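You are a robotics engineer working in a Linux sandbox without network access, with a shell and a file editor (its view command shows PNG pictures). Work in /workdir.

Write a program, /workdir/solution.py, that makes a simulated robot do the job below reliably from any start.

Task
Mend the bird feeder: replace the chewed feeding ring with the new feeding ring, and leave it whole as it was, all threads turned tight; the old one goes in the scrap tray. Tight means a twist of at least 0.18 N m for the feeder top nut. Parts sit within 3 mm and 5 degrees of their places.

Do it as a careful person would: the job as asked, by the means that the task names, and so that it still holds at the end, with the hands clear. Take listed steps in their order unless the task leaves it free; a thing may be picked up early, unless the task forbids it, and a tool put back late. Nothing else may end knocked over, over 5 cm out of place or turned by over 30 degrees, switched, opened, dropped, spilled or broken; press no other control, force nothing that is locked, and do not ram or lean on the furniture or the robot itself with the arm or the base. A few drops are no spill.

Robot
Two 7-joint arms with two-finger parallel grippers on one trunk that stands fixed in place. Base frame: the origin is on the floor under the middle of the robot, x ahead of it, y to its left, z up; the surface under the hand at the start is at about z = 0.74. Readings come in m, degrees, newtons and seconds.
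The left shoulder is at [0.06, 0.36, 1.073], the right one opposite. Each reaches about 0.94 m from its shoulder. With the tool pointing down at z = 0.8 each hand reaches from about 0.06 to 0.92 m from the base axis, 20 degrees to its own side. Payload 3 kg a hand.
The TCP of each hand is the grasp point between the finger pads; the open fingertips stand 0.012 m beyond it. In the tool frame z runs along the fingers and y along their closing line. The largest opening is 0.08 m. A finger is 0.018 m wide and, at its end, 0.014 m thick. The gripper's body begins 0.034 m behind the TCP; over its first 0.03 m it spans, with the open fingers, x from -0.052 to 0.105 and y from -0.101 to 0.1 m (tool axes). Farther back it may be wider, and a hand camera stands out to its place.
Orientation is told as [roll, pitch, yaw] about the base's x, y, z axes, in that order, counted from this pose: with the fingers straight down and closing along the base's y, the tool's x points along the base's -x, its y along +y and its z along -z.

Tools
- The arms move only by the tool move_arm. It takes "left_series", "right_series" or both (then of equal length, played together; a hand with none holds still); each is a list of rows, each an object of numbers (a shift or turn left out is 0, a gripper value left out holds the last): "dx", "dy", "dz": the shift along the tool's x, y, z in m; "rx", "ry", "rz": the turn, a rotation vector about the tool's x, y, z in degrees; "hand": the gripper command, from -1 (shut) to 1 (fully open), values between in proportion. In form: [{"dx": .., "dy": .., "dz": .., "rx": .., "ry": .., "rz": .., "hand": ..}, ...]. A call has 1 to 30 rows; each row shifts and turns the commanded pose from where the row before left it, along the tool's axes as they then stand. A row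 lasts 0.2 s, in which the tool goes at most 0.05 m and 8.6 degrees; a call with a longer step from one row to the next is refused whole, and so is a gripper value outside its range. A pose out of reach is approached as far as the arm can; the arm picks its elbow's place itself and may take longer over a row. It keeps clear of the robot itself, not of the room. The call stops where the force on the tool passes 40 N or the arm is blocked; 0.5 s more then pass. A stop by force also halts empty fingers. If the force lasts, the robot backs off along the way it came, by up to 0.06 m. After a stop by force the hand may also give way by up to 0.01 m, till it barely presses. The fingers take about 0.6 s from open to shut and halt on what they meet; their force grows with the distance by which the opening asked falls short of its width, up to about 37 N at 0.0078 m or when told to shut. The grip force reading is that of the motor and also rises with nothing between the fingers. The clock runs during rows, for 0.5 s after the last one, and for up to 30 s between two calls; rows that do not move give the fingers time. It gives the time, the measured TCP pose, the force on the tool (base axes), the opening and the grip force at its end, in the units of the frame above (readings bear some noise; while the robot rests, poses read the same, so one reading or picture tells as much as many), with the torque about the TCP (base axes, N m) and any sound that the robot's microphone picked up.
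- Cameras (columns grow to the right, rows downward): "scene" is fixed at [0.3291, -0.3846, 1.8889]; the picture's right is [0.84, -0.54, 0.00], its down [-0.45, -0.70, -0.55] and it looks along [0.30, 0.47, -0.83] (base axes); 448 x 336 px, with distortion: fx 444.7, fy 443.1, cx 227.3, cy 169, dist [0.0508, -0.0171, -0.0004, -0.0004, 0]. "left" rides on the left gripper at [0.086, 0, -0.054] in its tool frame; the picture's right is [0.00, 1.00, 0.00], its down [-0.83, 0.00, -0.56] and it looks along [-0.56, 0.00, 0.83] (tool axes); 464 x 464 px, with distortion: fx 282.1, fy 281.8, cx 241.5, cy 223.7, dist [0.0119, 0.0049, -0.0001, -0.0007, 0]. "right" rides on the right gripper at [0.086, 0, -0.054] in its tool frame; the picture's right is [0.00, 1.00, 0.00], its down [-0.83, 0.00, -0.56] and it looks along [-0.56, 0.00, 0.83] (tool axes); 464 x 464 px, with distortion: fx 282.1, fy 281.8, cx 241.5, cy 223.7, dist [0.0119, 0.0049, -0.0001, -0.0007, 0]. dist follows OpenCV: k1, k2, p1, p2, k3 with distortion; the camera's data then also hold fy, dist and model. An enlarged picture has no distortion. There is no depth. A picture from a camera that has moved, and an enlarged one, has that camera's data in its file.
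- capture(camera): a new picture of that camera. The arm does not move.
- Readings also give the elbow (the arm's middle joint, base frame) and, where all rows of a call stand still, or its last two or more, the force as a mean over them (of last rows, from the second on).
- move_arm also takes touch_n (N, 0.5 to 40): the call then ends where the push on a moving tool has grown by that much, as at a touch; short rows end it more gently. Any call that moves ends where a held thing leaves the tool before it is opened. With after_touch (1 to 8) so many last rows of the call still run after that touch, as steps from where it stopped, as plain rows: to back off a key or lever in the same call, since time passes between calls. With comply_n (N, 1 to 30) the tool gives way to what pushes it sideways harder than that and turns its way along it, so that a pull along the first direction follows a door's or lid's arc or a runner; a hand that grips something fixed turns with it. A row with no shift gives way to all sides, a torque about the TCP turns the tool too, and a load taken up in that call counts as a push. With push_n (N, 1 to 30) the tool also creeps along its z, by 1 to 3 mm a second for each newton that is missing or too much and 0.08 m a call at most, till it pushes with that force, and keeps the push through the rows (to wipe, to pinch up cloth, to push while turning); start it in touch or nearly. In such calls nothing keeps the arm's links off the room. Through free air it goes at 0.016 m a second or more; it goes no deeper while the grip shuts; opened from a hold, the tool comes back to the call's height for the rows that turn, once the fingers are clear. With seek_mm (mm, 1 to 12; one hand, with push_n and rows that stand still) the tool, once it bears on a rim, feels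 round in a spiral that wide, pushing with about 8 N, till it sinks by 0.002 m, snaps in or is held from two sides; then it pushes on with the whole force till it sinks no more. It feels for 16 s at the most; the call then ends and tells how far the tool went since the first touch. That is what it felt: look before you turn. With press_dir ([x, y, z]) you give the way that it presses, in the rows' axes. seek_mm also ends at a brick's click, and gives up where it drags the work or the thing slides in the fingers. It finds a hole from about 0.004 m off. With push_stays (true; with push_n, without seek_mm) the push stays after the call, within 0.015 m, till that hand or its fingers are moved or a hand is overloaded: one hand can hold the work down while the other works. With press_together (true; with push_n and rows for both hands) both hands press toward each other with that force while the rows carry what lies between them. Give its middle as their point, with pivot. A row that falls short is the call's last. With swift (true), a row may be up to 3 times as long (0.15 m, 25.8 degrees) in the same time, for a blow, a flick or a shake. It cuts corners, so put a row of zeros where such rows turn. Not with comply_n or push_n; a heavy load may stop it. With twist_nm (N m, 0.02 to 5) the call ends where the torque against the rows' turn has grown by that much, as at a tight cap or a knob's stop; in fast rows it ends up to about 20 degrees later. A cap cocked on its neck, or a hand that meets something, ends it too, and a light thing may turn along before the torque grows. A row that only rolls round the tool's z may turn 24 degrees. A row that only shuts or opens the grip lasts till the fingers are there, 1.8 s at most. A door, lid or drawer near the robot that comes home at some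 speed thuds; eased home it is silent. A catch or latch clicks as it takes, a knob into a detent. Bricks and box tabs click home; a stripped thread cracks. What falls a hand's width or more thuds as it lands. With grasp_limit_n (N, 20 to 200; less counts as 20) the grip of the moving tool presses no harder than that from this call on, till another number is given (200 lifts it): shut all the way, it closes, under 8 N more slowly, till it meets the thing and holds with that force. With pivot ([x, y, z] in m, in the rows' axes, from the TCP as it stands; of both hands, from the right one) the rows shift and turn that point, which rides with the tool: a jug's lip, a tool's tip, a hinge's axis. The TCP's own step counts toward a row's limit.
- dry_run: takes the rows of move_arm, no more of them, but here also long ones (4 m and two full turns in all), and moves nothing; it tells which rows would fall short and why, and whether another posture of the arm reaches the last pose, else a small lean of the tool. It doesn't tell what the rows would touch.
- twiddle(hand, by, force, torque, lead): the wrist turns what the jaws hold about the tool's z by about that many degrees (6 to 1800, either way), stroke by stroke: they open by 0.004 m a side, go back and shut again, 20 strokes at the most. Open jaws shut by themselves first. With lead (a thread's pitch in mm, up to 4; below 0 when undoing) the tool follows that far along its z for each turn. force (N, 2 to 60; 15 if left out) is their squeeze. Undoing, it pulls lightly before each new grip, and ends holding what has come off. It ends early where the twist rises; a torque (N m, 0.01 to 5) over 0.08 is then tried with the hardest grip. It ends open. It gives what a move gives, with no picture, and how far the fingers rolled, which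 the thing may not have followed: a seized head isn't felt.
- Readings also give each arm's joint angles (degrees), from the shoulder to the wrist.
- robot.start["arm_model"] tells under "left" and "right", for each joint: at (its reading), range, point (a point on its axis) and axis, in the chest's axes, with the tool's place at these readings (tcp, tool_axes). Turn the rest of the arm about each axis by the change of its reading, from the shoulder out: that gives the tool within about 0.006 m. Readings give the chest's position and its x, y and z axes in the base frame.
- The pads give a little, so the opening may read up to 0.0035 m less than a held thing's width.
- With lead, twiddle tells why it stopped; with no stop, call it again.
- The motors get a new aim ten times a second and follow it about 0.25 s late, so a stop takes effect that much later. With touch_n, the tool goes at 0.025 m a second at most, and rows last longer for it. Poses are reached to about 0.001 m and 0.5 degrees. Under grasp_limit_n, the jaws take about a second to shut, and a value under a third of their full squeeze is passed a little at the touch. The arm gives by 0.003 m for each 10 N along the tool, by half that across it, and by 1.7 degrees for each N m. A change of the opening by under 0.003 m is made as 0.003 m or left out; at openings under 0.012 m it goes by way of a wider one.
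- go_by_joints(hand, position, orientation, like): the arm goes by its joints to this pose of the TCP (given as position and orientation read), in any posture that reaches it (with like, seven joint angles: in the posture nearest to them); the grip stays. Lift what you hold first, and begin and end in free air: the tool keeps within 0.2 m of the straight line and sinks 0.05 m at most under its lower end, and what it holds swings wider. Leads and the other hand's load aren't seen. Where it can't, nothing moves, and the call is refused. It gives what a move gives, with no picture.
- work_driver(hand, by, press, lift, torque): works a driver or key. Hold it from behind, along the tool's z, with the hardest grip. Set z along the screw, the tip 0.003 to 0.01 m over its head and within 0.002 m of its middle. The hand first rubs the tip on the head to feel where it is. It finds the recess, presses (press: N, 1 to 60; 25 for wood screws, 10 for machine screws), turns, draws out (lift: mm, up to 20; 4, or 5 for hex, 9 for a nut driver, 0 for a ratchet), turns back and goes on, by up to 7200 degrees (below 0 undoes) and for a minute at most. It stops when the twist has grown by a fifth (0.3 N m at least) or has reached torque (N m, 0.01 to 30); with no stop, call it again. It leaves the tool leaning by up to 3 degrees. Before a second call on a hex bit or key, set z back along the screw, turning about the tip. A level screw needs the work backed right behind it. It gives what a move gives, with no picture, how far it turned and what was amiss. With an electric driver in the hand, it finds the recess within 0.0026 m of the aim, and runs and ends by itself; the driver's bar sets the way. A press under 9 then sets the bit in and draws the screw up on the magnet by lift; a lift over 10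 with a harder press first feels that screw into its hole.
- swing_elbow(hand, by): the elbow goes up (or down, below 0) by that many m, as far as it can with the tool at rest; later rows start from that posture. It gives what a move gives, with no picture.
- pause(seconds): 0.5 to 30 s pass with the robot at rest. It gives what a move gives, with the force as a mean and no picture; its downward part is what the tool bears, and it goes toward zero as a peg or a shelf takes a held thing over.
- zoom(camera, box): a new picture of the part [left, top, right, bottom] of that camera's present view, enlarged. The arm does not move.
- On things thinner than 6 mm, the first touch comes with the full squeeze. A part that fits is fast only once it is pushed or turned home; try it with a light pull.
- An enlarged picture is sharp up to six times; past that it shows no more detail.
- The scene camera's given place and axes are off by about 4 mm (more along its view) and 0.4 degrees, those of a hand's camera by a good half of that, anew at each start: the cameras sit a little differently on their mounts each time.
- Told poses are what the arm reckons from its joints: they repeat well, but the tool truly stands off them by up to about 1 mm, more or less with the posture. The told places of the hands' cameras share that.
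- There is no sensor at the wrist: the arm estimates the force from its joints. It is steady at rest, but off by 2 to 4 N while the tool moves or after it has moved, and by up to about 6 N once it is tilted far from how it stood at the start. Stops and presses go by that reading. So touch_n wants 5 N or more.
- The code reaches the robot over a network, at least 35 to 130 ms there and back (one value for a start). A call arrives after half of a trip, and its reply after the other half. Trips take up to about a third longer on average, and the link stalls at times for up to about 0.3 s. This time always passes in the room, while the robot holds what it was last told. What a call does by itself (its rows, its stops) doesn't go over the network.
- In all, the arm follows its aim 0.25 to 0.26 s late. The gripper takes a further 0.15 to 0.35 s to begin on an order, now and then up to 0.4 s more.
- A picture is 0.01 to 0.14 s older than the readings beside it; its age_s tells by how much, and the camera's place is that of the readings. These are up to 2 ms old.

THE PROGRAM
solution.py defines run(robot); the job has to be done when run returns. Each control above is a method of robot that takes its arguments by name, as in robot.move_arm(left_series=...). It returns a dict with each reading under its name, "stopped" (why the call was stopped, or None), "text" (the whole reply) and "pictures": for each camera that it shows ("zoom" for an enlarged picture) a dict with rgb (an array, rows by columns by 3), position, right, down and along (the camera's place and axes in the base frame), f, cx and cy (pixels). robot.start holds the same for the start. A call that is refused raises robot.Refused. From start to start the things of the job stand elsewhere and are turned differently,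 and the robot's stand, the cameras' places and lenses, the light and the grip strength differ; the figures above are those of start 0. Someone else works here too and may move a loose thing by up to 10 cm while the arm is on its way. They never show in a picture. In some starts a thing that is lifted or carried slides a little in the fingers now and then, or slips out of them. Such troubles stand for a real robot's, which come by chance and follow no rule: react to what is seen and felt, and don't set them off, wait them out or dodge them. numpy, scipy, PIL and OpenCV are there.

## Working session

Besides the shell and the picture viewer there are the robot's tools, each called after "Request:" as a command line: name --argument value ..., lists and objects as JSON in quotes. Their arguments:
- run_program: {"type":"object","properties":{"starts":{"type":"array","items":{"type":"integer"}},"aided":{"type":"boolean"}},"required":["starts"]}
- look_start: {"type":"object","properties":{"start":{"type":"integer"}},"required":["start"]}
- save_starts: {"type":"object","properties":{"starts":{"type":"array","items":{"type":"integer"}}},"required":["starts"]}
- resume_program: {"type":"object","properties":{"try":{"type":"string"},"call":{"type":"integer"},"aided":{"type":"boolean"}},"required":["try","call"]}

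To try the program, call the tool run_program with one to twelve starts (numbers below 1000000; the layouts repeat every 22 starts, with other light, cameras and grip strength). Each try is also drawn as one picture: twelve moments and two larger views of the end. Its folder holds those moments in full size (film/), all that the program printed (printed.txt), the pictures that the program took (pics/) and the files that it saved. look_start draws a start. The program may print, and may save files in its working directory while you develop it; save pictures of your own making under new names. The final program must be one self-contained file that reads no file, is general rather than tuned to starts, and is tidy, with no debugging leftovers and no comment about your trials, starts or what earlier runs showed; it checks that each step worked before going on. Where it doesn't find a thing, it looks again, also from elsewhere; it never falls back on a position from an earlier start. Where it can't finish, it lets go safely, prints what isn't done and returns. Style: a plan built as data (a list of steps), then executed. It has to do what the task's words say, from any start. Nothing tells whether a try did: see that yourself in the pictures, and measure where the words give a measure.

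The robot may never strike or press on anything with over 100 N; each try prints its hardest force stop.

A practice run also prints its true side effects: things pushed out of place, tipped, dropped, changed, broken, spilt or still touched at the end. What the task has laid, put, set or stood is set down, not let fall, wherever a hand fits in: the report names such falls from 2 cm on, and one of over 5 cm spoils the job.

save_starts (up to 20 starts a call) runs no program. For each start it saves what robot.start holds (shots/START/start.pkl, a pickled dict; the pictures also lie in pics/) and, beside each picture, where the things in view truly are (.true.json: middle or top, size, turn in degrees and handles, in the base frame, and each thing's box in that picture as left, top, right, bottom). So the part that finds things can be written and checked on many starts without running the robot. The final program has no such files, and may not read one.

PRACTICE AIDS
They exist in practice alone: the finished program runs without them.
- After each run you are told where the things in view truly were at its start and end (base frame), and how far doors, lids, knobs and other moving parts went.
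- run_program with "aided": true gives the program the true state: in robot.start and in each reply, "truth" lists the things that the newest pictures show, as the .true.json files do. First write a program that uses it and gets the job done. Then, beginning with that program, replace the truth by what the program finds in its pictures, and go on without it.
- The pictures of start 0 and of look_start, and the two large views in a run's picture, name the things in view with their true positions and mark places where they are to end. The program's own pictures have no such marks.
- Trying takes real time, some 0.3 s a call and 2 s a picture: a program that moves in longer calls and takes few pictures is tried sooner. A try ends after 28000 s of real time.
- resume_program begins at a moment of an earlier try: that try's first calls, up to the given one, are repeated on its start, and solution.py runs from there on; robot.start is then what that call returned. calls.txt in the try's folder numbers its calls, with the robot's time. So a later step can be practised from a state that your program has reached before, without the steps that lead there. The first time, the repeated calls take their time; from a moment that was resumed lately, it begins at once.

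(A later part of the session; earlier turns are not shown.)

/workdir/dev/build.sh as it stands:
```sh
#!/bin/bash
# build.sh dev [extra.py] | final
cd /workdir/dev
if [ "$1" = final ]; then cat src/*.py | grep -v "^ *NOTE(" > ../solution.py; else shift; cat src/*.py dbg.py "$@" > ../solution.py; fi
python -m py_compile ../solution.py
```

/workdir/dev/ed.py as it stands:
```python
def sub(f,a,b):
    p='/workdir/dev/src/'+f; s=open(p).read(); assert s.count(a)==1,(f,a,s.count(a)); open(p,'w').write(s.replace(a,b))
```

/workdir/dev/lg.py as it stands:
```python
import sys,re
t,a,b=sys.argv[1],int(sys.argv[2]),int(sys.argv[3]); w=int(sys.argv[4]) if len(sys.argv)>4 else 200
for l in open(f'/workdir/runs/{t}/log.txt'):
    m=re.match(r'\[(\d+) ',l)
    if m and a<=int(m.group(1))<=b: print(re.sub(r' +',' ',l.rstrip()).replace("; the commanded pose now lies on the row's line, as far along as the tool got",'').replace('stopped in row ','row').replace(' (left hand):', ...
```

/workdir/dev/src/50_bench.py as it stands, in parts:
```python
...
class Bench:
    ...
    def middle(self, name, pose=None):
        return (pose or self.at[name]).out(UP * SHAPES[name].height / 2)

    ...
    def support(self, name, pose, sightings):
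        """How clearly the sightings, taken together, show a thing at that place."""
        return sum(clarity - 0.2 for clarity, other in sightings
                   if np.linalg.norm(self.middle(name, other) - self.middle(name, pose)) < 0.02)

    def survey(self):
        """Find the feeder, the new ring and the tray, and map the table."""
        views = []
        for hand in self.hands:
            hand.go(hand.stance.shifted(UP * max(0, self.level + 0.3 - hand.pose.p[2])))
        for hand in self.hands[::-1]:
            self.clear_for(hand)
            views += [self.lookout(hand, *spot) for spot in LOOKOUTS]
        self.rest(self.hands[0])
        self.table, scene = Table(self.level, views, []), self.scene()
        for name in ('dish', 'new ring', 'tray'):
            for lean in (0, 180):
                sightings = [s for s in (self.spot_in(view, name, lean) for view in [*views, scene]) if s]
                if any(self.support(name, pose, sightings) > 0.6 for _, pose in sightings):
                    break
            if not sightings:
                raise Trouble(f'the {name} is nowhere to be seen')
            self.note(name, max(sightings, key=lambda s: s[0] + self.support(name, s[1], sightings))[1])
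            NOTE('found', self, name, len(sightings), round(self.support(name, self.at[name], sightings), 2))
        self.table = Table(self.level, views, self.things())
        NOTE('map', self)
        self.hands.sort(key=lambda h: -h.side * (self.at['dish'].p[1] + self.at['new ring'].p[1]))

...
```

```bash
cd /workdir/dev; python - <<'E'
from ed import sub
f='50_bench.py'
sub(f,'''        return sum(clarity - 0.2 for clarity, other in sightings
                   if np.linalg.norm(self.middle(name, other) - self.middle(name, pose)) < 0.02)''','''        apart = [np.linalg.norm(self.middle(name, other) - self.middle(name, pose)) for _, other in sightings]
        return sum((clarity - 0.2) * max(0, 1 - (d / 0.03) ** 2) for (clarity, _), d in zip(sightings, apart))''')
sub(f,"key=lambda s: s[0] + self.support(name, s[1], sightings))[1])","key=lambda s: self.support(name, s[1], sightings))[1])")
E
./build.sh dev; python -m pyflakes ../solution.py 2>&1 | head
```

```text
python3.13: No module named pyflakes
```

Request:
run_program --starts '[10,18,13,17,19,5,4,9,14]' --aided true

```text
start 10: the program ran to its end; ended at 639 s after 356 calls; force stops 0; side effects: none; picture: runs/024_start10/film.png
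truly, at the start (base frame, m): bird feeder dish middle [0.663, 0.045, 0.821], turned -137.0 degrees; new feeding ring middle [0.721, 0.284, 0.758], turned -94.0 degrees; seed tube middle [0.663, 0.045, 0.816], turned -137.0 degrees; feeder roof middle [0.663, 0.045, 0.868], turned -137.0 degrees; feeder top nut middle [0.663, 0.045, 0.902], turned -137.0 degrees; chewed feeding ring middle [0.663, 0.045, 0.766], turned -137.0 degrees; feeder scrap top [0.7, -0.28, 0.744], turned -90.0 degrees; scrap tray middle [0.7, -0.28, 0.755], turned -90.0 degrees
truly, at the end (base frame, m): bird feeder dish middle [0.666, 0.042, 0.821], turned -138.0 degrees; new feeding ring middle [0.666, 0.042, 0.766], turned -98.0 degrees; seed tube middle [0.665, 0.042, 0.816], turned -141.0 degrees; feeder roof middle [0.666, 0.042, 0.868], turned -137.0 degrees; feeder top nut middle [0.666, 0.042, 0.902], turned -95.0 degrees; chewed feeding ring middle [0.699, -0.279, 0.762], turned -106.0 degrees; feeder scrap top [0.7, -0.28, 0.744], turned -90.0 degrees
[356] The feeder is mended and the chewed ring is in the scrap tray.

start 18: the program ran to its end; ended at 671 s after 371 calls; force stops 0; side effects: none; picture: runs/024_start18/film.png
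truly, at the start (base frame, m): bird feeder dish middle [0.684, 0.13, 0.821], turned -159.0 degrees; new feeding ring middle [0.85, 0.2, 0.758], turned -112.0 degrees; seed tube middle [0.684, 0.13, 0.816], turned -159.0 degrees; feeder roof middle [0.684, 0.13, 0.868], turned -159.0 degrees; feeder top nut middle [0.684, 0.13, 0.902], turned -159.0 degrees; chewed feeding ring middle [0.684, 0.13, 0.766], turned -159.0 degrees; feeder scrap top [0.75, -0.18, 0.744], turned -90.0 degrees; scrap tray middle [0.75, -0.18, 0.755], turned -90.0 degrees
truly, at the end (base frame, m): bird feeder dish middle [0.685, 0.126, 0.821], turned -160.0 degrees; new feeding ring middle [0.684, 0.125, 0.766], turned -112.0 degrees; seed tube middle [0.684, 0.125, 0.816], turned -160.0 degrees; feeder roof middle [0.685, 0.126, 0.868], turned -162.0 degrees; feeder top nut middle [0.685, 0.126, 0.902], turned -79.0 degrees; chewed feeding ring middle [0.751, -0.181, 0.762], turned -155.0 degrees; feeder scrap top [0.75, -0.18, 0.744], turned -90.0 degrees
[186] Trouble: the old ring slipped out of the fingers.
[371] The feeder is mended and the chewed ring is in the scrap tray.

start 13: the program ran to its end; ended at 625 s after 372 calls; force stops 0; side effects: none; picture: runs/024_start13/film.png
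truly, at the start (base frame, m): bird feeder dish middle [0.533, 0.207, 0.821], turned -175.0 degrees; new feeding ring middle [0.671, 0.237, 0.758], turned -116.0 degrees; seed tube middle [0.533, 0.207, 0.816], turned -175.0 degrees; feeder roof middle [0.533, 0.207, 0.868], turned -175.0 degrees; feeder top nut middle [0.533, 0.207, 0.902], turned -175.0 degrees; chewed feeding ring middle [0.533, 0.207, 0.766], turned -175.0 degrees; feeder scrap top [0.6, -0.23, 0.744], turned -90.0 degrees; scrap tray middle [0.6, -0.23, 0.755], turned -90.0 degrees; bird feeder leaflet middle [0.872, -0.01, 0.873], turned -96.0 degrees
truly, at the end (base frame, m): bird feeder dish middle [0.528, 0.208, 0.821], turned -175.0 degrees; new feeding ring middle [0.528, 0.207, 0.766], turned -71.0 degrees; feeder roof middle [0.528, 0.208, 0.868], turned 180.0 degrees; feeder top nut middle [0.528, 0.208, 0.902], turned -62.0 degrees; chewed feeding ring middle [0.602, -0.231, 0.762], turned -163.0 degrees; feeder scrap top [0.6, -0.23, 0.744], turned -90.0 degrees; scrap tray middle [0.6, -0.23, 0.755], turned -90.0 degrees
[372] The feeder is mended and the chewed ring is in the scrap tray.

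start 17: the program ran to its end; ended at 1320 s after 660 calls; force stops 0; side effects: none; picture: runs/024_start17/film.png
truly, at the start (base frame, m): bird feeder dish middle [0.524, 0.045, 0.821], turned -124.0 degrees; new feeding ring middle [0.653, 0.344, 0.758], turned -99.0 degrees; feeder roof middle [0.524, 0.045, 0.868], turned -124.0 degrees; feeder top nut middle [0.524, 0.045, 0.902], turned -124.0 degrees; chewed feeding ring middle [0.524, 0.045, 0.766], turned -124.0 degrees; feeder scrap top [0.65, -0.23, 0.744], turned -90.0 degrees; scrap tray middle [0.65, -0.23, 0.755], turned -90.0 degrees; bird feeder leaflet middle [0.891, 0.173, 0.873], turned -82.0 degrees
truly, at the end (base frame, m): bird feeder dish middle [0.525, 0.041, 0.821], turned -120.0 degrees; new feeding ring middle [0.525, 0.041, 0.766], turned -89.0 degrees; feeder roof middle [0.525, 0.04, 0.868], turned -120.0 degrees; feeder top nut middle [0.398, -0.007, 0.752], turned -104.0 degrees; chewed feeding ring middle [0.649, -0.228, 0.762], turned -140.0 degrees; feeder scrap top [0.65, -0.23, 0.744], turned -90.0 degrees
[405] Trouble: the nut is nowhere to be seen.
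[512] Trouble: the nut is nowhere to be seen.
[654] Trouble: the nut is nowhere to be seen.
[655] Trouble: the left arm does not reach.
[660] Not done: screw the nut on tight; check the feeder.

start 19: the program ran to its end; ended at 585 s after 342 calls; force stops 0; side effects: none; picture: runs/024_start19/film.png
truly, at the start (base frame, m): bird feeder dish middle [0.731, 0.122, 0.821], turned -84.0 degrees; new feeding ring middle [0.79, 0.454, 0.758], turned -84.0 degrees; seed tube middle [0.731, 0.122, 0.816], turned -84.0 degrees; feeder roof middle [0.731, 0.122, 0.868], turned -84.0 degrees; feeder top nut middle [0.731, 0.122, 0.902], turned -84.0 degrees; chewed feeding ring middle [0.731, 0.122, 0.766], turned -84.0 degrees; feeder scrap top [0.7, -0.13, 0.744], turned -90.0 degrees; scrap tray middle [0.7, -0.13, 0.755], turned -90.0 degrees
truly, at the end (base frame, m): bird feeder dish middle [0.728, 0.122, 0.821], turned -84.0 degrees; new feeding ring middle [0.728, 0.121, 0.766], turned -84.0 degrees; seed tube middle [0.729, 0.121, 0.816], turned -84.0 degrees; feeder roof middle [0.729, 0.121, 0.868], turned -101.0 degrees; feeder top nut middle [0.728, 0.122, 0.902], turned 8.0 degrees; chewed feeding ring middle [0.701, -0.129, 0.762], turned -84.0 degrees; feeder scrap top [0.7, -0.13, 0.744], turned -90.0 degrees
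[342] The feeder is mended and the chewed ring is in the scrap tray.

start 5: the program ran to its end; ended at 306 s after 179 calls; force stops 0; side effects: feeder collar on the floor; picture: runs/024_start5/film.png
truly, at the start (base frame, m): bird feeder dish middle [0.591, 0.268, 0.823], turned -111.0 degrees; new feeding ring middle [0.586, 0.361, 0.766], turned -100.0 degrees; seed tube middle [0.591, 0.269, 0.818], turned -110.0 degrees; feeder roof middle [0.591, 0.268, 0.87], turned -110.0 degrees; feeder top nut middle [0.591, 0.266, 0.904], turned -111.0 degrees; chewed feeding ring middle [0.59, 0.27, 0.768], turned -110.0 degrees; feeder scrap top [0.65, -0.18, 0.744], turned -90.0 degrees; scrap tray middle [0.65, -0.18, 0.755], turned -90.0 degrees; bird feeder leaflet middle [0.862, 0.041, 0.873], turned -85.0 degrees
truly, at the end (base frame, m): bird feeder dish middle [0.473, 0.39, 0.822], turned -165.0 degrees; new feeding ring middle [0.546, 0.447, 0.767], turned -154.0 degrees; seed tube middle [0.472, 0.388, 0.817], turned -167.0 degrees; tube collar middle [0.158, 0.206, 0.029], turned 163.0 degrees; chewed feeding ring middle [0.473, 0.389, 0.767], turned -168.0 degrees; feeder scrap top [0.65, -0.18, 0.744], turned -90.0 degrees
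[148] Trouble: the new ring does not show between the fingers.
[150] Trouble: the new ring does not show between the fingers.
[151] Trouble: the new ring slipped out of the fingers.
[171] Trouble: the new ring does not show between the fingers.
[179] Not done: get the new ring ready; take the tube off; take the chewed ring off; put the chewed ring in the scrap tray; put the new ring on; put the tube on; put the collar on; put the roof on; screw the nut on tight; check the feeder.

start 4: the program ran to its end; ended at 377 s after 192 calls; force stops 0; side effects: none; picture: runs/024_start4/film.png
truly, at the start (base frame, m): bird feeder dish middle [0.62, 0.288, 0.821], turned -168.0 degrees; new feeding ring middle [0.645, 0.223, 0.77], turned -121.0 degrees; seed tube middle [0.62, 0.288, 0.816], turned -168.0 degrees; feeder roof middle [0.62, 0.288, 0.868], turned -168.0 degrees; feeder top nut middle [0.62, 0.288, 0.902], turned -168.0 degrees; chewed feeding ring middle [0.62, 0.288, 0.766], turned -168.0 degrees; bird feeder leaflet middle [0.867, 0.076, 0.873], turned -95.0 degrees; scrap tray middle [0.65, -0.33, 0.755], turned -90.0 degrees
truly, at the end (base frame, m): bird feeder dish middle [0.638, 0.278, 0.821], turned -167.0 degrees; new feeding ring middle [0.674, 0.193, 0.771], turned -52.0 degrees; seed tube middle [0.639, 0.278, 0.816], turned 121.0 degrees; tube collar middle [0.48, 0.39, 0.749], turned -168.0 degrees; feeder roof middle [0.5, 0.11, 0.762], turned -169.0 degrees; feeder top nut middle [0.459, 0.29, 0.752], turned 32.0 degrees; chewed feeding ring middle [0.639, 0.277, 0.766], turned 142.0 degrees; feeder scrap top [0.65, -0.33, 0.744], turned -90.0 degrees; scrap tray middle [0.65, -0.33, 0.755], turned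 -90.0 degrees
[149] Trouble: the new ring slipped out of the fingers.
[169] Trouble: no hand can get at the new ring.
[178] Trouble: no hand can get at the new ring.
[187] Trouble: no hand can get at the new ring.
[192] Not done: get the new ring ready; take the tube off; take the chewed ring off; put the chewed ring in the scrap tray; put the new ring on; put the tube on; put the collar on; put the roof on; screw the nut on tight; check the feeder.

start 9: the program ran to its end; ended at 625 s after 360 calls; force stops 0; side effects: none; picture: runs/024_start9/film.png
truly, at the start (base frame, m): bird feeder dish middle [0.707, 0.188, 0.822], turned -71.0 degrees; new feeding ring middle [0.687, 0.278, 0.766], turned -94.0 degrees; seed tube middle [0.707, 0.188, 0.817], turned -71.0 degrees; feeder roof middle [0.707, 0.187, 0.869], turned -71.0 degrees; feeder top nut middle [0.707, 0.187, 0.903], turned -71.0 degrees; chewed feeding ring middle [0.707, 0.188, 0.767], turned -71.0 degrees; feeder scrap top [0.75, -0.13, 0.744], turned -90.0 degrees; scrap tray middle [0.75, -0.13, 0.755], turned -90.0 degrees
truly, at the end (base frame, m): bird feeder dish middle [0.699, 0.192, 0.821], turned -61.0 degrees; new feeding ring middle [0.7, 0.192, 0.766], turned -52.0 degrees; seed tube middle [0.7, 0.192, 0.816], turned -60.0 degrees; feeder roof middle [0.699, 0.193, 0.868], turned -57.0 degrees; feeder top nut middle [0.699, 0.192, 0.902], turned -48.0 degrees; chewed feeding ring middle [0.751, -0.131, 0.762], turned -50.0 degrees; feeder scrap top [0.75, -0.13, 0.744], turned -90.0 degrees
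[360] The feeder is mended and the chewed ring is in the scrap tray.

start 14: the program ran to its end; ended at 224 s after 130 calls; force stops 0; side effects: none; picture: runs/024_start14/film.png
truly, at the start (base frame, m): bird feeder dish middle [0.644, 0.381, 0.822], turned -80.0 degrees; new feeding ring middle [0.637, 0.473, 0.766], turned -71.0 degrees; seed tube middle [0.644, 0.38, 0.817], turned -79.0 degrees; feeder roof middle [0.644, 0.379, 0.869], turned -78.0 degrees; feeder top nut middle [0.644, 0.379, 0.903], turned -80.0 degrees; chewed feeding ring middle [0.644, 0.381, 0.768], turned -79.0 degrees; feeder scrap top [0.65, -0.08, 0.744], turned -90.0 degrees; scrap tray middle [0.65, -0.08, 0.755], turned -90.0 degrees
truly, at the end (base frame, m): bird feeder dish middle [0.67, 0.404, 0.821], turned -91.0 degrees; new feeding ring middle [0.704, 0.491, 0.775], turned -107.0 degrees; seed tube middle [0.669, 0.404, 0.816], turned -91.0 degrees; feeder roof middle [0.67, 0.403, 0.868], turned -87.0 degrees; feeder top nut middle [0.519, 0.45, 0.752], turned 7.0 degrees; chewed feeding ring middle [0.669, 0.404, 0.766], turned -91.0 degrees; feeder scrap top [0.65, -0.08, 0.744], turned -90.0 degrees; rack end middle [0.454, -0.8, 0.8], turned -90.0 degrees
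[65] Trouble: the fingers did not get the nut.
[125] Trouble: no hand can get at the roof.
[125] Trouble: no hand can get at the roof.
[125] Trouble: no hand can get at the roof.
[125] Trouble: no hand can get at the roof.
[130] Not done: take the roof off; take the collar off; get the new ring ready; take the tube off; take the chewed ring off; put the chewed ring in the scrap tray; put the new ring on; put the tube on; put the collar on; put the roof on; screw the nut on tight; check the feeder.
```

```bash
cd /workdir/dev; for s in 9 4; do echo == $s; grep -E "exam|new ring|Trouble|STEP" ../runs/024_start$s/log.txt | sed -E 's/ +/ /g' | cut -c1-230 | head -34; done; python lg.py 024_start9 134 146 200 | grep mv;  python lg.py 024_start4 138 152 200 | grep mv
```

```text
== 9
[0 0s] STEP find the things cpu 0
[22 24s] found new ring [0.6595 0.2703 0.7404] lean 0.0 (5, np.float64(2.29)) err [ 1.5 -3.7 -7.6] tilt 20 yaw -88.0
[22 24s] STEP check the camera on the feeder cpu 9
[30 46s] exam roof left cam [ 2.2 1.2 -4.6] [0.6932 0.186 0.8475] axis [ 0.0031 -0.0008 1. ] lean 0.2 [('0', [0.83, 0.84, 0.85, 0.87])] err [-0.7 -0.1 1.5] tilt 0 yaw -60.0
[30 46s] STEP unscrew the nut cpu 11
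[82 148s] STEP put the nut aside cpu 12
[90 161s] STEP take the roof off cpu 13
[108 185s] STEP take the collar off cpu 14
[126 210s] STEP get the new ring ready cpu 16
[134 225s] exam new ring left cam [ 2.2 1.2 -4.6] [0.6678 0.29 0.7522] axis [-0.0983 0.3916 0.9149] lean 23.8 [('3', [0.23, 0.25, 0.37, 0.5]), ('24', [0.6, 0.86, 0.9, 0.95]), ('172', [0.25, 0.41, 0.51, 0.62]), ('156', [0.58, 0.69,
[134 225s] way new ring left tilt 0 yaw -75 lean 24 lands 0
[137 238s] seen new ring [0.6677 0.2904 0.7524] lean 23.8 0.82/0.68 err [-0.2 0.4 0.8] tilt 24 yaw -129.0
[142 245s] held new ring off [0.7 0.1 0.2] tilt 0.7 0.78/0.87 err [0.1 0.5 1.1] tilt 24 yaw -129.0
[142 245s] spot new ring [0.7 0.37 0.7415]
[144 249s] held new ring off [ 0.2 -0.6 -0.2] tilt 0.1 0.73/0.87 err [-0.4 -0.5 1.3] tilt 1 yaw -52.0
[146 253s] lowered new ring -0.8
[150 257s] seen new ring [0.7009 0.37 0.7411] lean 0.0 0.90/0.80 err [-0.1 -0. 1.1] tilt 0 yaw -51.0
[150 257s] STEP take the tube off cpu 23
[168 286s] STEP take the chewed ring off cpu 25
[186 314s] STEP put the chewed ring in the scrap tray cpu 27
[195 333s] exam old ring right cam [-0.7 -0.5 -0. ] [ 0.5606 -0.1719 0.7397] axis [-0.0017 0.0008 1. ] lean 0.1 [('0', [0.84, 0.86, 0.88, 0.89]), ('176', [0.58, 0.59, 0.7, 0.74])] err [-0.5 0.1 -0.3] tilt 0 yaw -50.0
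[213 368s] STEP put the new ring on cpu 35
[213 368s] way new ring left tilt 65 yaw 110 lean 0 lands 0
[215 373s] seen new ring [0.7005 0.3703 0.7408] lean 0.1 0.85/0.61 err [-0.5 0.3 0.8] tilt 0 yaw -51.0
[220 381s] held new ring off [ 0.9 -0.2 0.9] tilt 0.5 0.82/0.62 err [-0.3 0.8 1.7] tilt 0 yaw -51.0
[222 385s] held new ring off [ 0.1 -0.2 0.2] tilt 0.2 0.76/0.88 err [-0.9 0.7 1.4] tilt 1 yaw -52.0
[230 399s] lowered new ring -0.1
[234 403s] seen new ring [0.6955 0.1921 0.7489] lean 0.6 0.84/0.87 err [-0.6 0.3 0.9] tilt 0 yaw -52.0
[234 403s] seated new ring [ 0.5 -0.7 -0.6] 0.0
[234 403s] STEP put the tube on cpu 36
[244 417s] seen new ring [0.6955 0.192 0.7492] lean 0.0 0.84/0.83 err [-0.5 -0. 1.2] tilt 0 yaw -52.0
[254 434s] STEP put the collar on cpu 38
[275 468s] STEP put the roof on cpu 39
[294 495s] STEP screw the nut on tight cpu 40
== 4
[0 0s] STEP find the things cpu 0
[22 26s] found new ring [0.6507 0.2145 0.7407] lean 0.0 (3, np.float64(0.9)) err [ 5.7 -7.5 -12.3] tilt 22 yaw -118.0
[22 26s] STEP check the camera on the feeder cpu 9
[30 48s] exam roof left cam [ 2. -0.2 -2.1] [0.6208 0.2876 0.847 ] axis [-0.0004 0.0022 1. ] lean 0.1 [('0', [0.82, 0.83, 0.86, 0.87])] err [ 0.8 -0.4 1. ] tilt 0 yaw -168.0
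[30 48s] STEP unscrew the nut cpu 11
[89 166s] STEP put the nut aside cpu 13
[97 180s] STEP take the roof off cpu 13
[115 206s] STEP take the collar off cpu 15
[133 231s] STEP get the new ring ready cpu 16
[141 248s] exam new ring left cam [ 2. -0.2 -2.1] [0.6509 0.2113 0.7567] axis [ 0.2634 -0.3013 0.9164] lean 23.6 [('24', [0.86, 0.88, 0.91, 0.91]), ('156', [0.73, 0.74, 0.74, 0.89])] err [ 0.6 -1.1 1.2] tilt 23 yaw -55.0
[141 248s] way new ring left tilt 0 yaw -17 lean 24 lands 0
[143 259s] seen new ring [0.6511 0.2115 0.7562] lean 23.5 0.85/0.89 err [ 0.9 -0.9 0.7] tilt 23 yaw -55.0
[148 266s] held new ring off [ 1.1 -0.1 -0.3] tilt 1.4 0.77/0.87 0.77/0.87 err [ 1. -0.4 0.7] tilt 23 yaw -51.0
[148 266s] spot new ring [0.62 0.47 0.741]
[149 268s] Trouble: the new ring slipped out of the fingers.
[152 271s] sighted new ring ('0.55', array([0.6796, 0.1932, 0.7523]), 'lean 22', 'err [ 7.2 -6.5 -2.1] tilt 36 yaw -52.0')
[160 288s] exam new ring left cam [ 2. -0.2 -2.1] [0.6686 0.202 0.7571] axis [ 0.3147 -0.5062 0.8029] lean 36.6 [('37', [0.86, 0.88, 0.89, 0.89]), ('177', [0.2, 0.25, 0.29, 0.43]), ('143', [0.68, 0.74, 0.87, 0.87]), ('9', [0.17, 0
[169 313s] exam new ring left cam [ 2. -0.2 -2.1] [0.6687 0.2018 0.7568] axis [ 0.3139 -0.506 0.8034] lean 36.5 [('37', [0.82, 0.88, 0.88, 0.92]), ('140', [0.62, 0.7, 0.71, 0.74])] err [ 0.4 -0.3 0.2] tilt 36 yaw -52.0
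[169 313s] Trouble: no hand can get at the new ring.
[178 338s] exam new ring left cam [ 2. -0.2 -2.1] [0.6687 0.2018 0.7567] axis [ 0.3129 -0.5056 0.804 ] lean 36.5 [('36', [0.86, 0.86, 0.88, 0.93]), ('140', [0.63, 0.69, 0.71, 0.8])] err [ 0.4 -0.3 0.2] tilt 36 yaw -52.0
[178 338s] Trouble: no hand can get at the new ring.
[187 363s] exam new ring left cam [ 2. -0.2 -2.1] [0.6687 0.2017 0.7564] axis [ 0.31 -0.5059 0.805 ] lean 36.4 [('36', [0.79, 0.86, 0.88, 0.92]), ('141', [0.64, 0.67, 0.72, 0.77])] err [ 0.3 -0.4 -0.1] tilt 36 yaw -52.0
[187 363s] Trouble: no hand can get at the new ring.
[192 377s] Not done: get the new ring ready; take the tube off; take the chewed ring off; put the chewed ring in the scrap tray; put the new ring on; put the tube on; put the collar on; put the roof on; screw the nut on tight; che
[139 242s] mv l [0.664 0.3008 0.7756] yaw -75 d [-1. 0.7 -0.6] F [-0.9 1.3 -0.7] T [-0.22 -0.18 0.13] w 0.0799 {'touch_n': 9}
[141 245s] mv l [0.6648 0.3012 0.7879] yaw -75 d [-0.2 1.1 -0.3] F [-2.1 1.1 -1.7] T [-0.23 -0.38 -0.11] w 0.0566 {'touch_n': 12}
[145 251s] mv l [0.6993 0.3697 0.7758] yaw 0 d [-0.3 0.5 -0.5] F [-0.8 1.2 -0.7] T [-0.28 -0.3 -0.02] w 0.0566 {'touch_n': 8}
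[146 253s] mv l [0.6999 0.3697 0.7672] yaw 0 d [0.3 0.5 7.7] F [-0.2 0.6 -0.8] T [-0.07 -0.12 0. ] w 0.0566 {'touch_n': 6} row8 TOUCH
[145 263s] mv l [0.6582 0.2032 0.7805] yaw -20 d [ 0.2 -0.5 0.5] F [ 2.8 -0.1 -1.3] T [-0.01 0.46 0.27] w 0.0798 {'touch_n': 9}
[147 266s] mv l [0.6579 0.2051 0.7897] yaw -20 d [-0.1 1.4 -2.3] F [ 3.9 0. -9. ] T [ 0.1 0.51 -0.43] w 0.055 {'touch_n': 12}
[149 268s] mv l [0.6573 0.2036 0.9296] yaw -19 d [ 38.8 -266.1 131.6] F [ 3.3 -3.4 1.2] T [0.21 0.45 0.07] w 0.0016 row5 the held thing left the tool;
```

```bash
cd /workdir/dev; python lg.py 024_start14 22 125 170 | grep -v "seen roof\|seen nut" | head -60
```

```text
[22 24s] found dish [0.6433 0.3816 0.7425] lean 0.0 (7, np.float64(2.23)) err [-0.7 0.6 1.1] tilt 1 yaw -79.0
[22 24s] found new ring [0.6433 0.4791 0.7398] lean 0.0 (4, np.float64(1.25)) err [ 6.3 6.1 -8.2] tilt 19 yaw -71.0
[22 24s] found tray [ 0.6478 -0.0813 0.7385] lean 0.9 (5, np.float64(3.2)) err [-2. -1.2 -1.5] tilt 0 yaw -90.0 (stale)
[22 24s] STEP check the camera on the feeder cpu 9
[30 46s] exam roof left cam [-0.1 1.3 1.8] [0.6443 0.3799 0.8489] axis [ 0.0016 -0.0212 0.9998] lean 1.2 [('1', [0.84, 0.85, 0.86, 0.91])] err [0.3 0.4 1.9] tilt 1 yaw -7
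[30 46s] STEP unscrew the nut cpu 11
[32 52s] seen dish [0.6437 0.3817 0.7427] lean 1.0 0.83/0.94 err [ 0.2 -0.6 1.3] tilt 1 yaw -79.0
[36 57s] mv l [0.6452 0.3801 0.9069] yaw -0 d [0. 1.1 0. ] F [-0.9 -0.1 0.3] T [ 0.05 -0.11 -0.08] w 0.08 {'touch_n': 9}
[39 61s] gap -0.43
[43 68s] mv l [0.6455 0.3789 0.9059] yaw -160 d [ 2.4 -0.3 -0.3] F [-3.8 -2.1 18.2] T [-0.06 -0.27 -0.13] w 0.0254 {'push_n': 15}
[44 72s] mv l [0.6439 0.3787 0.9069] yaw 110 d [-1.6 -0.2 0.1] F [ 0.7 1.2 -1.4] T [ 0.24 -0.04 -0.09] w 0.0254 {'push_n': 4}
[46 78s] mv l [0.6438 0.3779 0.9045] yaw -200 d [-1.7 -1. -2.3] F [-1.5 0. -0.2] T [ 0.03 -0.22 0.01] w 0.0422
[57 100s] gap 2.53
[65 116s] Trouble: the fingers did not get the nut.
[69 125s] seen dish None None 0.07/0.42
[70 125s] sighted dish ('0.81', array([0.6683, 0.4032, 0.7428]), 'lean 0', 'err [-0.3 -0.6 2.4] tilt 0 yaw -91.0')
[72 127s] seen dish [0.6689 0.4033 0.7433] lean 0.1 0.77/0.95 err [ 0.1 -0.7 2.9] tilt 0 yaw -91.0
[76 131s] mv l [0.6696 0.4046 0.9096] yaw 0 d [-0. 1.2 -0.1] F [-1.7 0.3 -1.3] T [ 0.06 -0.19 0.06] w 0.0797 {'touch_n': 9}
[79 136s] gap 4.66
[99 175s] gap 7.52
[108 194s] mv l [0.6697 0.4041 0.927 ] yaw 110 d [-0.6 0.3 0. ] F [-0.6 -1. -2.8] T [ 0.06 0.01 -0.09] w 0.0267 {'touch_n': 6}
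[110 195s] held nut off [ 0.4 -0.1 -0.9] tilt 0.5 0.58/0.56 0.58/0.56 0.55/0.56 err [-0.6 -0.6 1.6] tilt 0 yaw 117.0
[110 195s] STEP put the nut aside cpu 14
[110 195s] spot nut [0.52 0.45 0.7413]
[112 201s] held nut off [0.3 1.2 0.8] tilt 0.2 0.68/0.76 err [0.7 0.8 2.2] tilt 1 yaw 8.0
[113 203s] mv l [0.5187 0.4494 0.7634] yaw -0 d [-1.2 0.2 -0.1] F [-1.6 -0.8 -0.7] T [ 0.26 -0.08 0.06] w 0.0267 {'touch_n': 8}
[114 205s] mv l [0.5187 0.4493 0.756 ] yaw -0 d [-1.2 0.1 9.3] F [-1.6 -1.6 -0.1] T [ 0.31 -0.14 0.02] w 0.0267 {'touch_n': 6} row6 TOUCH
[114 205s] lowered nut 0.4
[118 209s] STEP take the roof off cpu 15
[118 209s] way roof left tilt 0 yaw 0 lean 0 lands 0
[120 211s] seen dish None None 0.68/0.00
[121 211s] sighted dish None
[123 214s] sighted dish ('0.34', array([0.9417, 0.0264, 0.7413]), 'lean 0', 'err [ 271.7 -377.9 0.9] tilt 0 yaw -91.0')
[125 217s] sighted dish ('0.67', array([0.8849, 0.5484, 0.741 ]), 'lean 0', 'err [215.4 144.2 0.6] tilt 0 yaw -91.0')
[125 217s] Trouble: no hand can get at the roof.
[125 217s] Trouble: no hand can get at the roof.
[125 217s] Trouble: no hand can get at the roof.
[125 217s] Trouble: no hand can get at the roof.
```

```bash
cd /workdir/dev; ls; wc -l src/*; ls ../runs | tail -20
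```

```text
a.txt
b.txt
ba.py
build.sh
dbg.py
e1.py
e10.py
e11.py
e12.py
e13.py
e14.py
e2.py
e3.py
e4.py
e5.py
e6.py
e7.py
e8.py
e9.py
ed.py
geo.py
kin.py
lg.py
lib.py
m.png
m2.png
m3.png
mk.sh
mkres.py
mont.py
res.py
scenes0.png
scenes1.png
sec.json
src
src_v1
t1.py
t2.py
t3.py
t4.py
t5.py
t6.py
vis.py
x1.py
x2.py
   80 src/10_head.py
  132 src/20_shapes.py
  239 src/30_vision.py
   65 src/35_table.py
  257 src/40_arms.py
   48 src/45_grips.py
  339 src/50_bench.py
  491 src/60_job.py
 1651 total
022_start10
022_start12
022_start13
022_start15
022_start16
022_start17
022_start18
022_start19
022_start20
022_start21
023_start5
024_start10
024_start13
024_start14
024_start17
024_start18
024_start19
024_start4
024_start5
024_start9
```

```bash
cd /workdir/dev; cat src/10_head.py src/20_shapes.py
```

```text
"""Mend the bird feeder: strip it, swap the feeding ring, build it up again and tighten the nut."""
import contextlib
import copy
import itertools
from collections import namedtuple

import cv2
import numpy as np
from scipy.spatial.transform import Rotation

UP = np.array([0.0, 0.0, 1.0])
CIRCLE = np.arange(12) * np.pi / 6
FINGERS_DOWN = np.diag([-1.0, 1.0, -1.0])


class Trouble(Exception):
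    """A step did not work out."""


# ---------------------------------------------------------------- geometry

class Pose(namedtuple('Pose', 'p R')):
    """A rigid frame: its origin and its axes (as columns)."""

    def out(self, points):
        return np.asarray(points) @ self.R.T + self.p

    def into(self, points):
        return (np.asarray(points) - self.p) @ self.R

    def carry(self, other):
        return Pose(self.out(other.p), self.R @ other.R)

    def inverse(self):
        return Pose(-self.p @ self.R, self.R.T)

    def shifted(self, by):
        return Pose(self.p + by, self.R)

    @property
    def axis(self):
        return self.R[:, 2]

    @property
    def lean(self):
        return angle(self.axis, UP)


def spin(vector):
    return Rotation.from_rotvec(vector).as_matrix()


def upright(x, y, z):
    return Pose(np.array([x, y, z], float), np.eye(3))


def unit(v):
    return v / (np.linalg.norm(v, axis=-1, keepdims=True) + 1e-12)


def angle(a, b):
    """Between two unit vectors, in degrees."""
    return np.degrees(np.arccos(np.clip(a @ b, -1, 1)))


def around(radius, height, angles):
    return np.stack(np.broadcast_arrays(radius * np.cos(angles), radius * np.sin(angles), height), -1)


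def lattice(*axes):
    return np.stack(np.meshgrid(*axes, indexing='ij'), -1).reshape(-1, len(axes))


def disc(radius, step):
    """Level offsets within a radius."""
    line = np.arange(-round(radius / step), round(radius / step) + 1) * step
    points = lattice(line, line, [0.0])
    return points[np.linalg.norm(points, axis=1) <= radius + 1e-9]


# ---------------------------------------------------------------- the things

class Turned:
    """A solid of revolution, given by its half section as (radius, height) corners in mm.

    The first `rims` corners show as edges in a picture. It may come to rest at any of its `leans`.
    """
    GRAIN = 0.00025
    least_edges = 0.33

    def __init__(self, colour, rims, section, leans=(0,), clear=False):
        self.colour, self.rims, self.leans, self.clear = colour, rims, leans, clear
        self.section = np.array(section) / 1000
        self.radius, self.height = self.section.max(0)
        self.size = np.hypot(self.radius, self.height / 2)
        body = np.zeros((int(self.height / self.GRAIN) + 4, int(self.radius / self.GRAIN) + 4), np.uint8)
        cv2.fillPoly(body, [np.round(self.section / self.GRAIN + [0, 1]).astype(np.int32)], 1)
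        self.core = cv2.erode(body, np.ones((5, 5), np.uint8))
        self.sides = list(zip(self.section, np.roll(self.section, -1, axis=0)))

    def resting(self, lean, yaw=0.0):
        """Its pose when it leans that much on a level top, with its middle over the origin."""
        R = spin(UP * np.radians(yaw)) @ spin([0, np.radians(lean), 0])
        depth = np.max(self.section @ [np.hypot(*R[:2, 2]), -R[2, 2]])
        return Pose(UP * depth - R[:, 2] * [1, 1, 0] * self.height / 2, R)

    def rests(self):
        return [self.resting(lean, yaw) for lean in self.leans for yaw in range(0, 360, 20 if lean % 180 else 360)]

    def blocks(self, points):
        """Which points lie inside the opaque material."""
        row = np.clip(points[..., 2] / self.GRAIN + 1.5, 0, self.core.shape[0] - 1).astype(int)
        col = np.clip(np.hypot(points[..., 0], points[..., 1]) / self.GRAIN + 0.5, 0, self.core.shape[1] - 1).astype(int)
        return (self.core[row, col] > 0) & (not self.clear)

    def distance(self, points):
        """How far points are from the solid, with its hollows taken as filled."""
        here = np.column_stack([np.hypot(points[:, 0], points[:, 1]), points[:, 2]])
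        gap = np.full(len(here), np.inf)
        for a, b in self.sides:
            near = a + np.clip((here - a) @ (b - a) / ((b - a) @ (b - a)), 0, 1)[:, None] * (b - a)
            gap = np.minimum(gap, np.linalg.norm(np.maximum(here - near, 0), axis=1))
        return np.maximum(gap, -here[:, 1])

    def edges(self, eye):
        """Points on the rims, and on the outline as seen from the eye, with their tangents."""
        points, tangents = [], []
        for r, z in self.section[:self.rims]:
            angles = np.linspace(0, 2 * np.pi, int(np.clip(r * 1800, 24, 90)), endpoint=False)
            points.append(around(r, z, angles))
            tangents.append(around(1.0, 0.0, angles + np.pi / 2))
        for (r0, z0), (r1, z1) in self.sides[:self.rims - 1]:
            if z1 - z0 < 0.005:
                continue
            graze = (r0 + (r1 - r0) * (eye[2] - z0) / (z1 - z0)) / (np.hypot(*eye[:2]) + 1e-9)
            for side in (-1, 1) if abs(graze) < 0.9 else ():
                bearing = np.arctan2(eye[1], eye[0]) + side * np.arccos(graze)
                a, b = around(r0, z0, bearing), around(r1, z1, bearing)
                share = np.linspace(0.1, 0.9, int(np.clip((z1 - z0) * 400, 4, 14)))[:, None]
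                points.append(a + share * (b - a))
                tangents.append(np.tile(unit(b - a), (len(share), 1)))
        return np.vstack(points), np.vstack(tangents)

    def corners(self):
        return np.vstack([around(r, z, np.arange(36) * np.pi / 18) for r, z in self.section])

    def skin(self, pitch):
        """Points all over the surface, about a pitch apart."""
        points = []
        for a, b in self.sides:
            count = max(1, round(np.linalg.norm(b - a) / pitch))
            for r, z in a + (np.arange(count)[:, None] + 0.5) / count * (b - a):
                points.append(around(r, z, np.linspace(0, 2 * np.pi, int(2 * np.pi * r / pitch) + 3)[1:]))
        return np.vstack(points)


class Tray:
    """The scrap tray: a shallow box with its long side along x."""
    colour, clear, radius, height, floor = 'steel', False, 0.085, 0.03, 0.004
    least_edges = 0.7
    half = np.array([0.064, 0.054, 0.0])

    def rests(self):
        return [Pose(np.zeros(3), spin(UP * np.radians(yaw))) for yaw in range(0, 180, 15)]

    def blocks(self, points):
        return np.zeros(points.shape[:-1], bool)

    def distance(self, points):
        return np.linalg.norm(np.maximum(np.abs(points) - self.half - UP * self.height, 0), axis=1)

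    def edges(self, eye):
        run = np.linspace(-0.8, 0.8, 14)
        long, short = lattice(run, [-1, 1], [0]), lattice([-1, 1], run, [0])
        tangents = np.repeat(np.eye(3)[:2], len(long), axis=0)
        return np.vstack([long, short]) * self.half + UP * self.height, tangents

    def skin(self, pitch):
        run = np.linspace(-0.95, 0.95, int(0.13 / pitch) + 2)
        return lattice(run, run, [0]) * self.half + UP * self.height


RING_SECTION = [(28.1, 0), (28.05, 35.9), (25.8, 35.9), (24.6, 28.3), (20.3, 28.3), (20.5, 0)]
SHAPES = {
    'dish': Turned('black', 2, [(77.7, 0), (84.4, 17.6), (81, 17.6), (76, 8), (0, 8), (0, 0)]),
    'rod': Turned(None, 3, [(4, 0), (4, 151.2), (3, 153.2), (0, 153.2), (0, 0)]),
    'tip': Turned(None, 2, [(4, 0), (3, 2), (0, 2), (0, 0)]),
    'old ring': Turned('pale green', 5, RING_SECTION, (0, 22, 90, 180)),
    'new ring': Turned('green', 5, RING_SECTION, (0, 22, 90, 180)),
    'tube': Turned(None, 4, [(24.35, 0), (24.35, 80), (21.2, 80), (21.2, 0)], (0, 90), clear=True),
    'collar': Turned('red', 3, [(26.9, 5.9), (26.9, 17.8), (4.4, 17.8), (4.4, 0), (20, 0), (20, 5.9)], (0, 90, 180)),
    'roof': Turned('copper', 6, [(71.1, 0), (71.1, 1.4), (29.4, 24.5), (12.9, 24.5), (12.9, 43.4), (4.4, 43.4),
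                                 (4.4, 22), (28, 22), (68, 0)], (0, 144)),
    'nut': Turned('brass', 3, [(13.5, 0), (13.1, 15.5), (10, 20.4), (0, 23), (0, 0)], (0, 90, 180)),
    'tray': Tray(),
}
# Height of each part's foot over the foot of the dish when the feeder is whole.
SEAT = {'dish': 0.0, 'rod': 0.008, 'tip': 0.1592, 'old ring': 0.008, 'new ring': 0.008, 'tube': 0.036,
        'collar': 0.110, 'roof': 0.106, 'nut': 0.150}
# Hue range in degrees, saturation range, brightness range.
COLOURS = {
    'wood': ((15, 70), (0.12, 0.68), (0.16, 1)),
    'black': ((0, 360), (0, 1), (0, 0.38)),
    'steel': ((175, 275), (0.04, 0.55), (0.1, 1)),
    'green': ((85, 175), (0.35, 1), (0.04, 1)),
    'pale green': ((60, 185), (0.1, 0.75), (0.08, 1)),
    'red': ((330, 378), (0.3, 1), (0.12, 1)),
    'copper': ((3, 42), (0.3, 1), (0.12, 1)),
    'brass': ((20, 75), (0.25, 1), (0.1, 1)),
}
```

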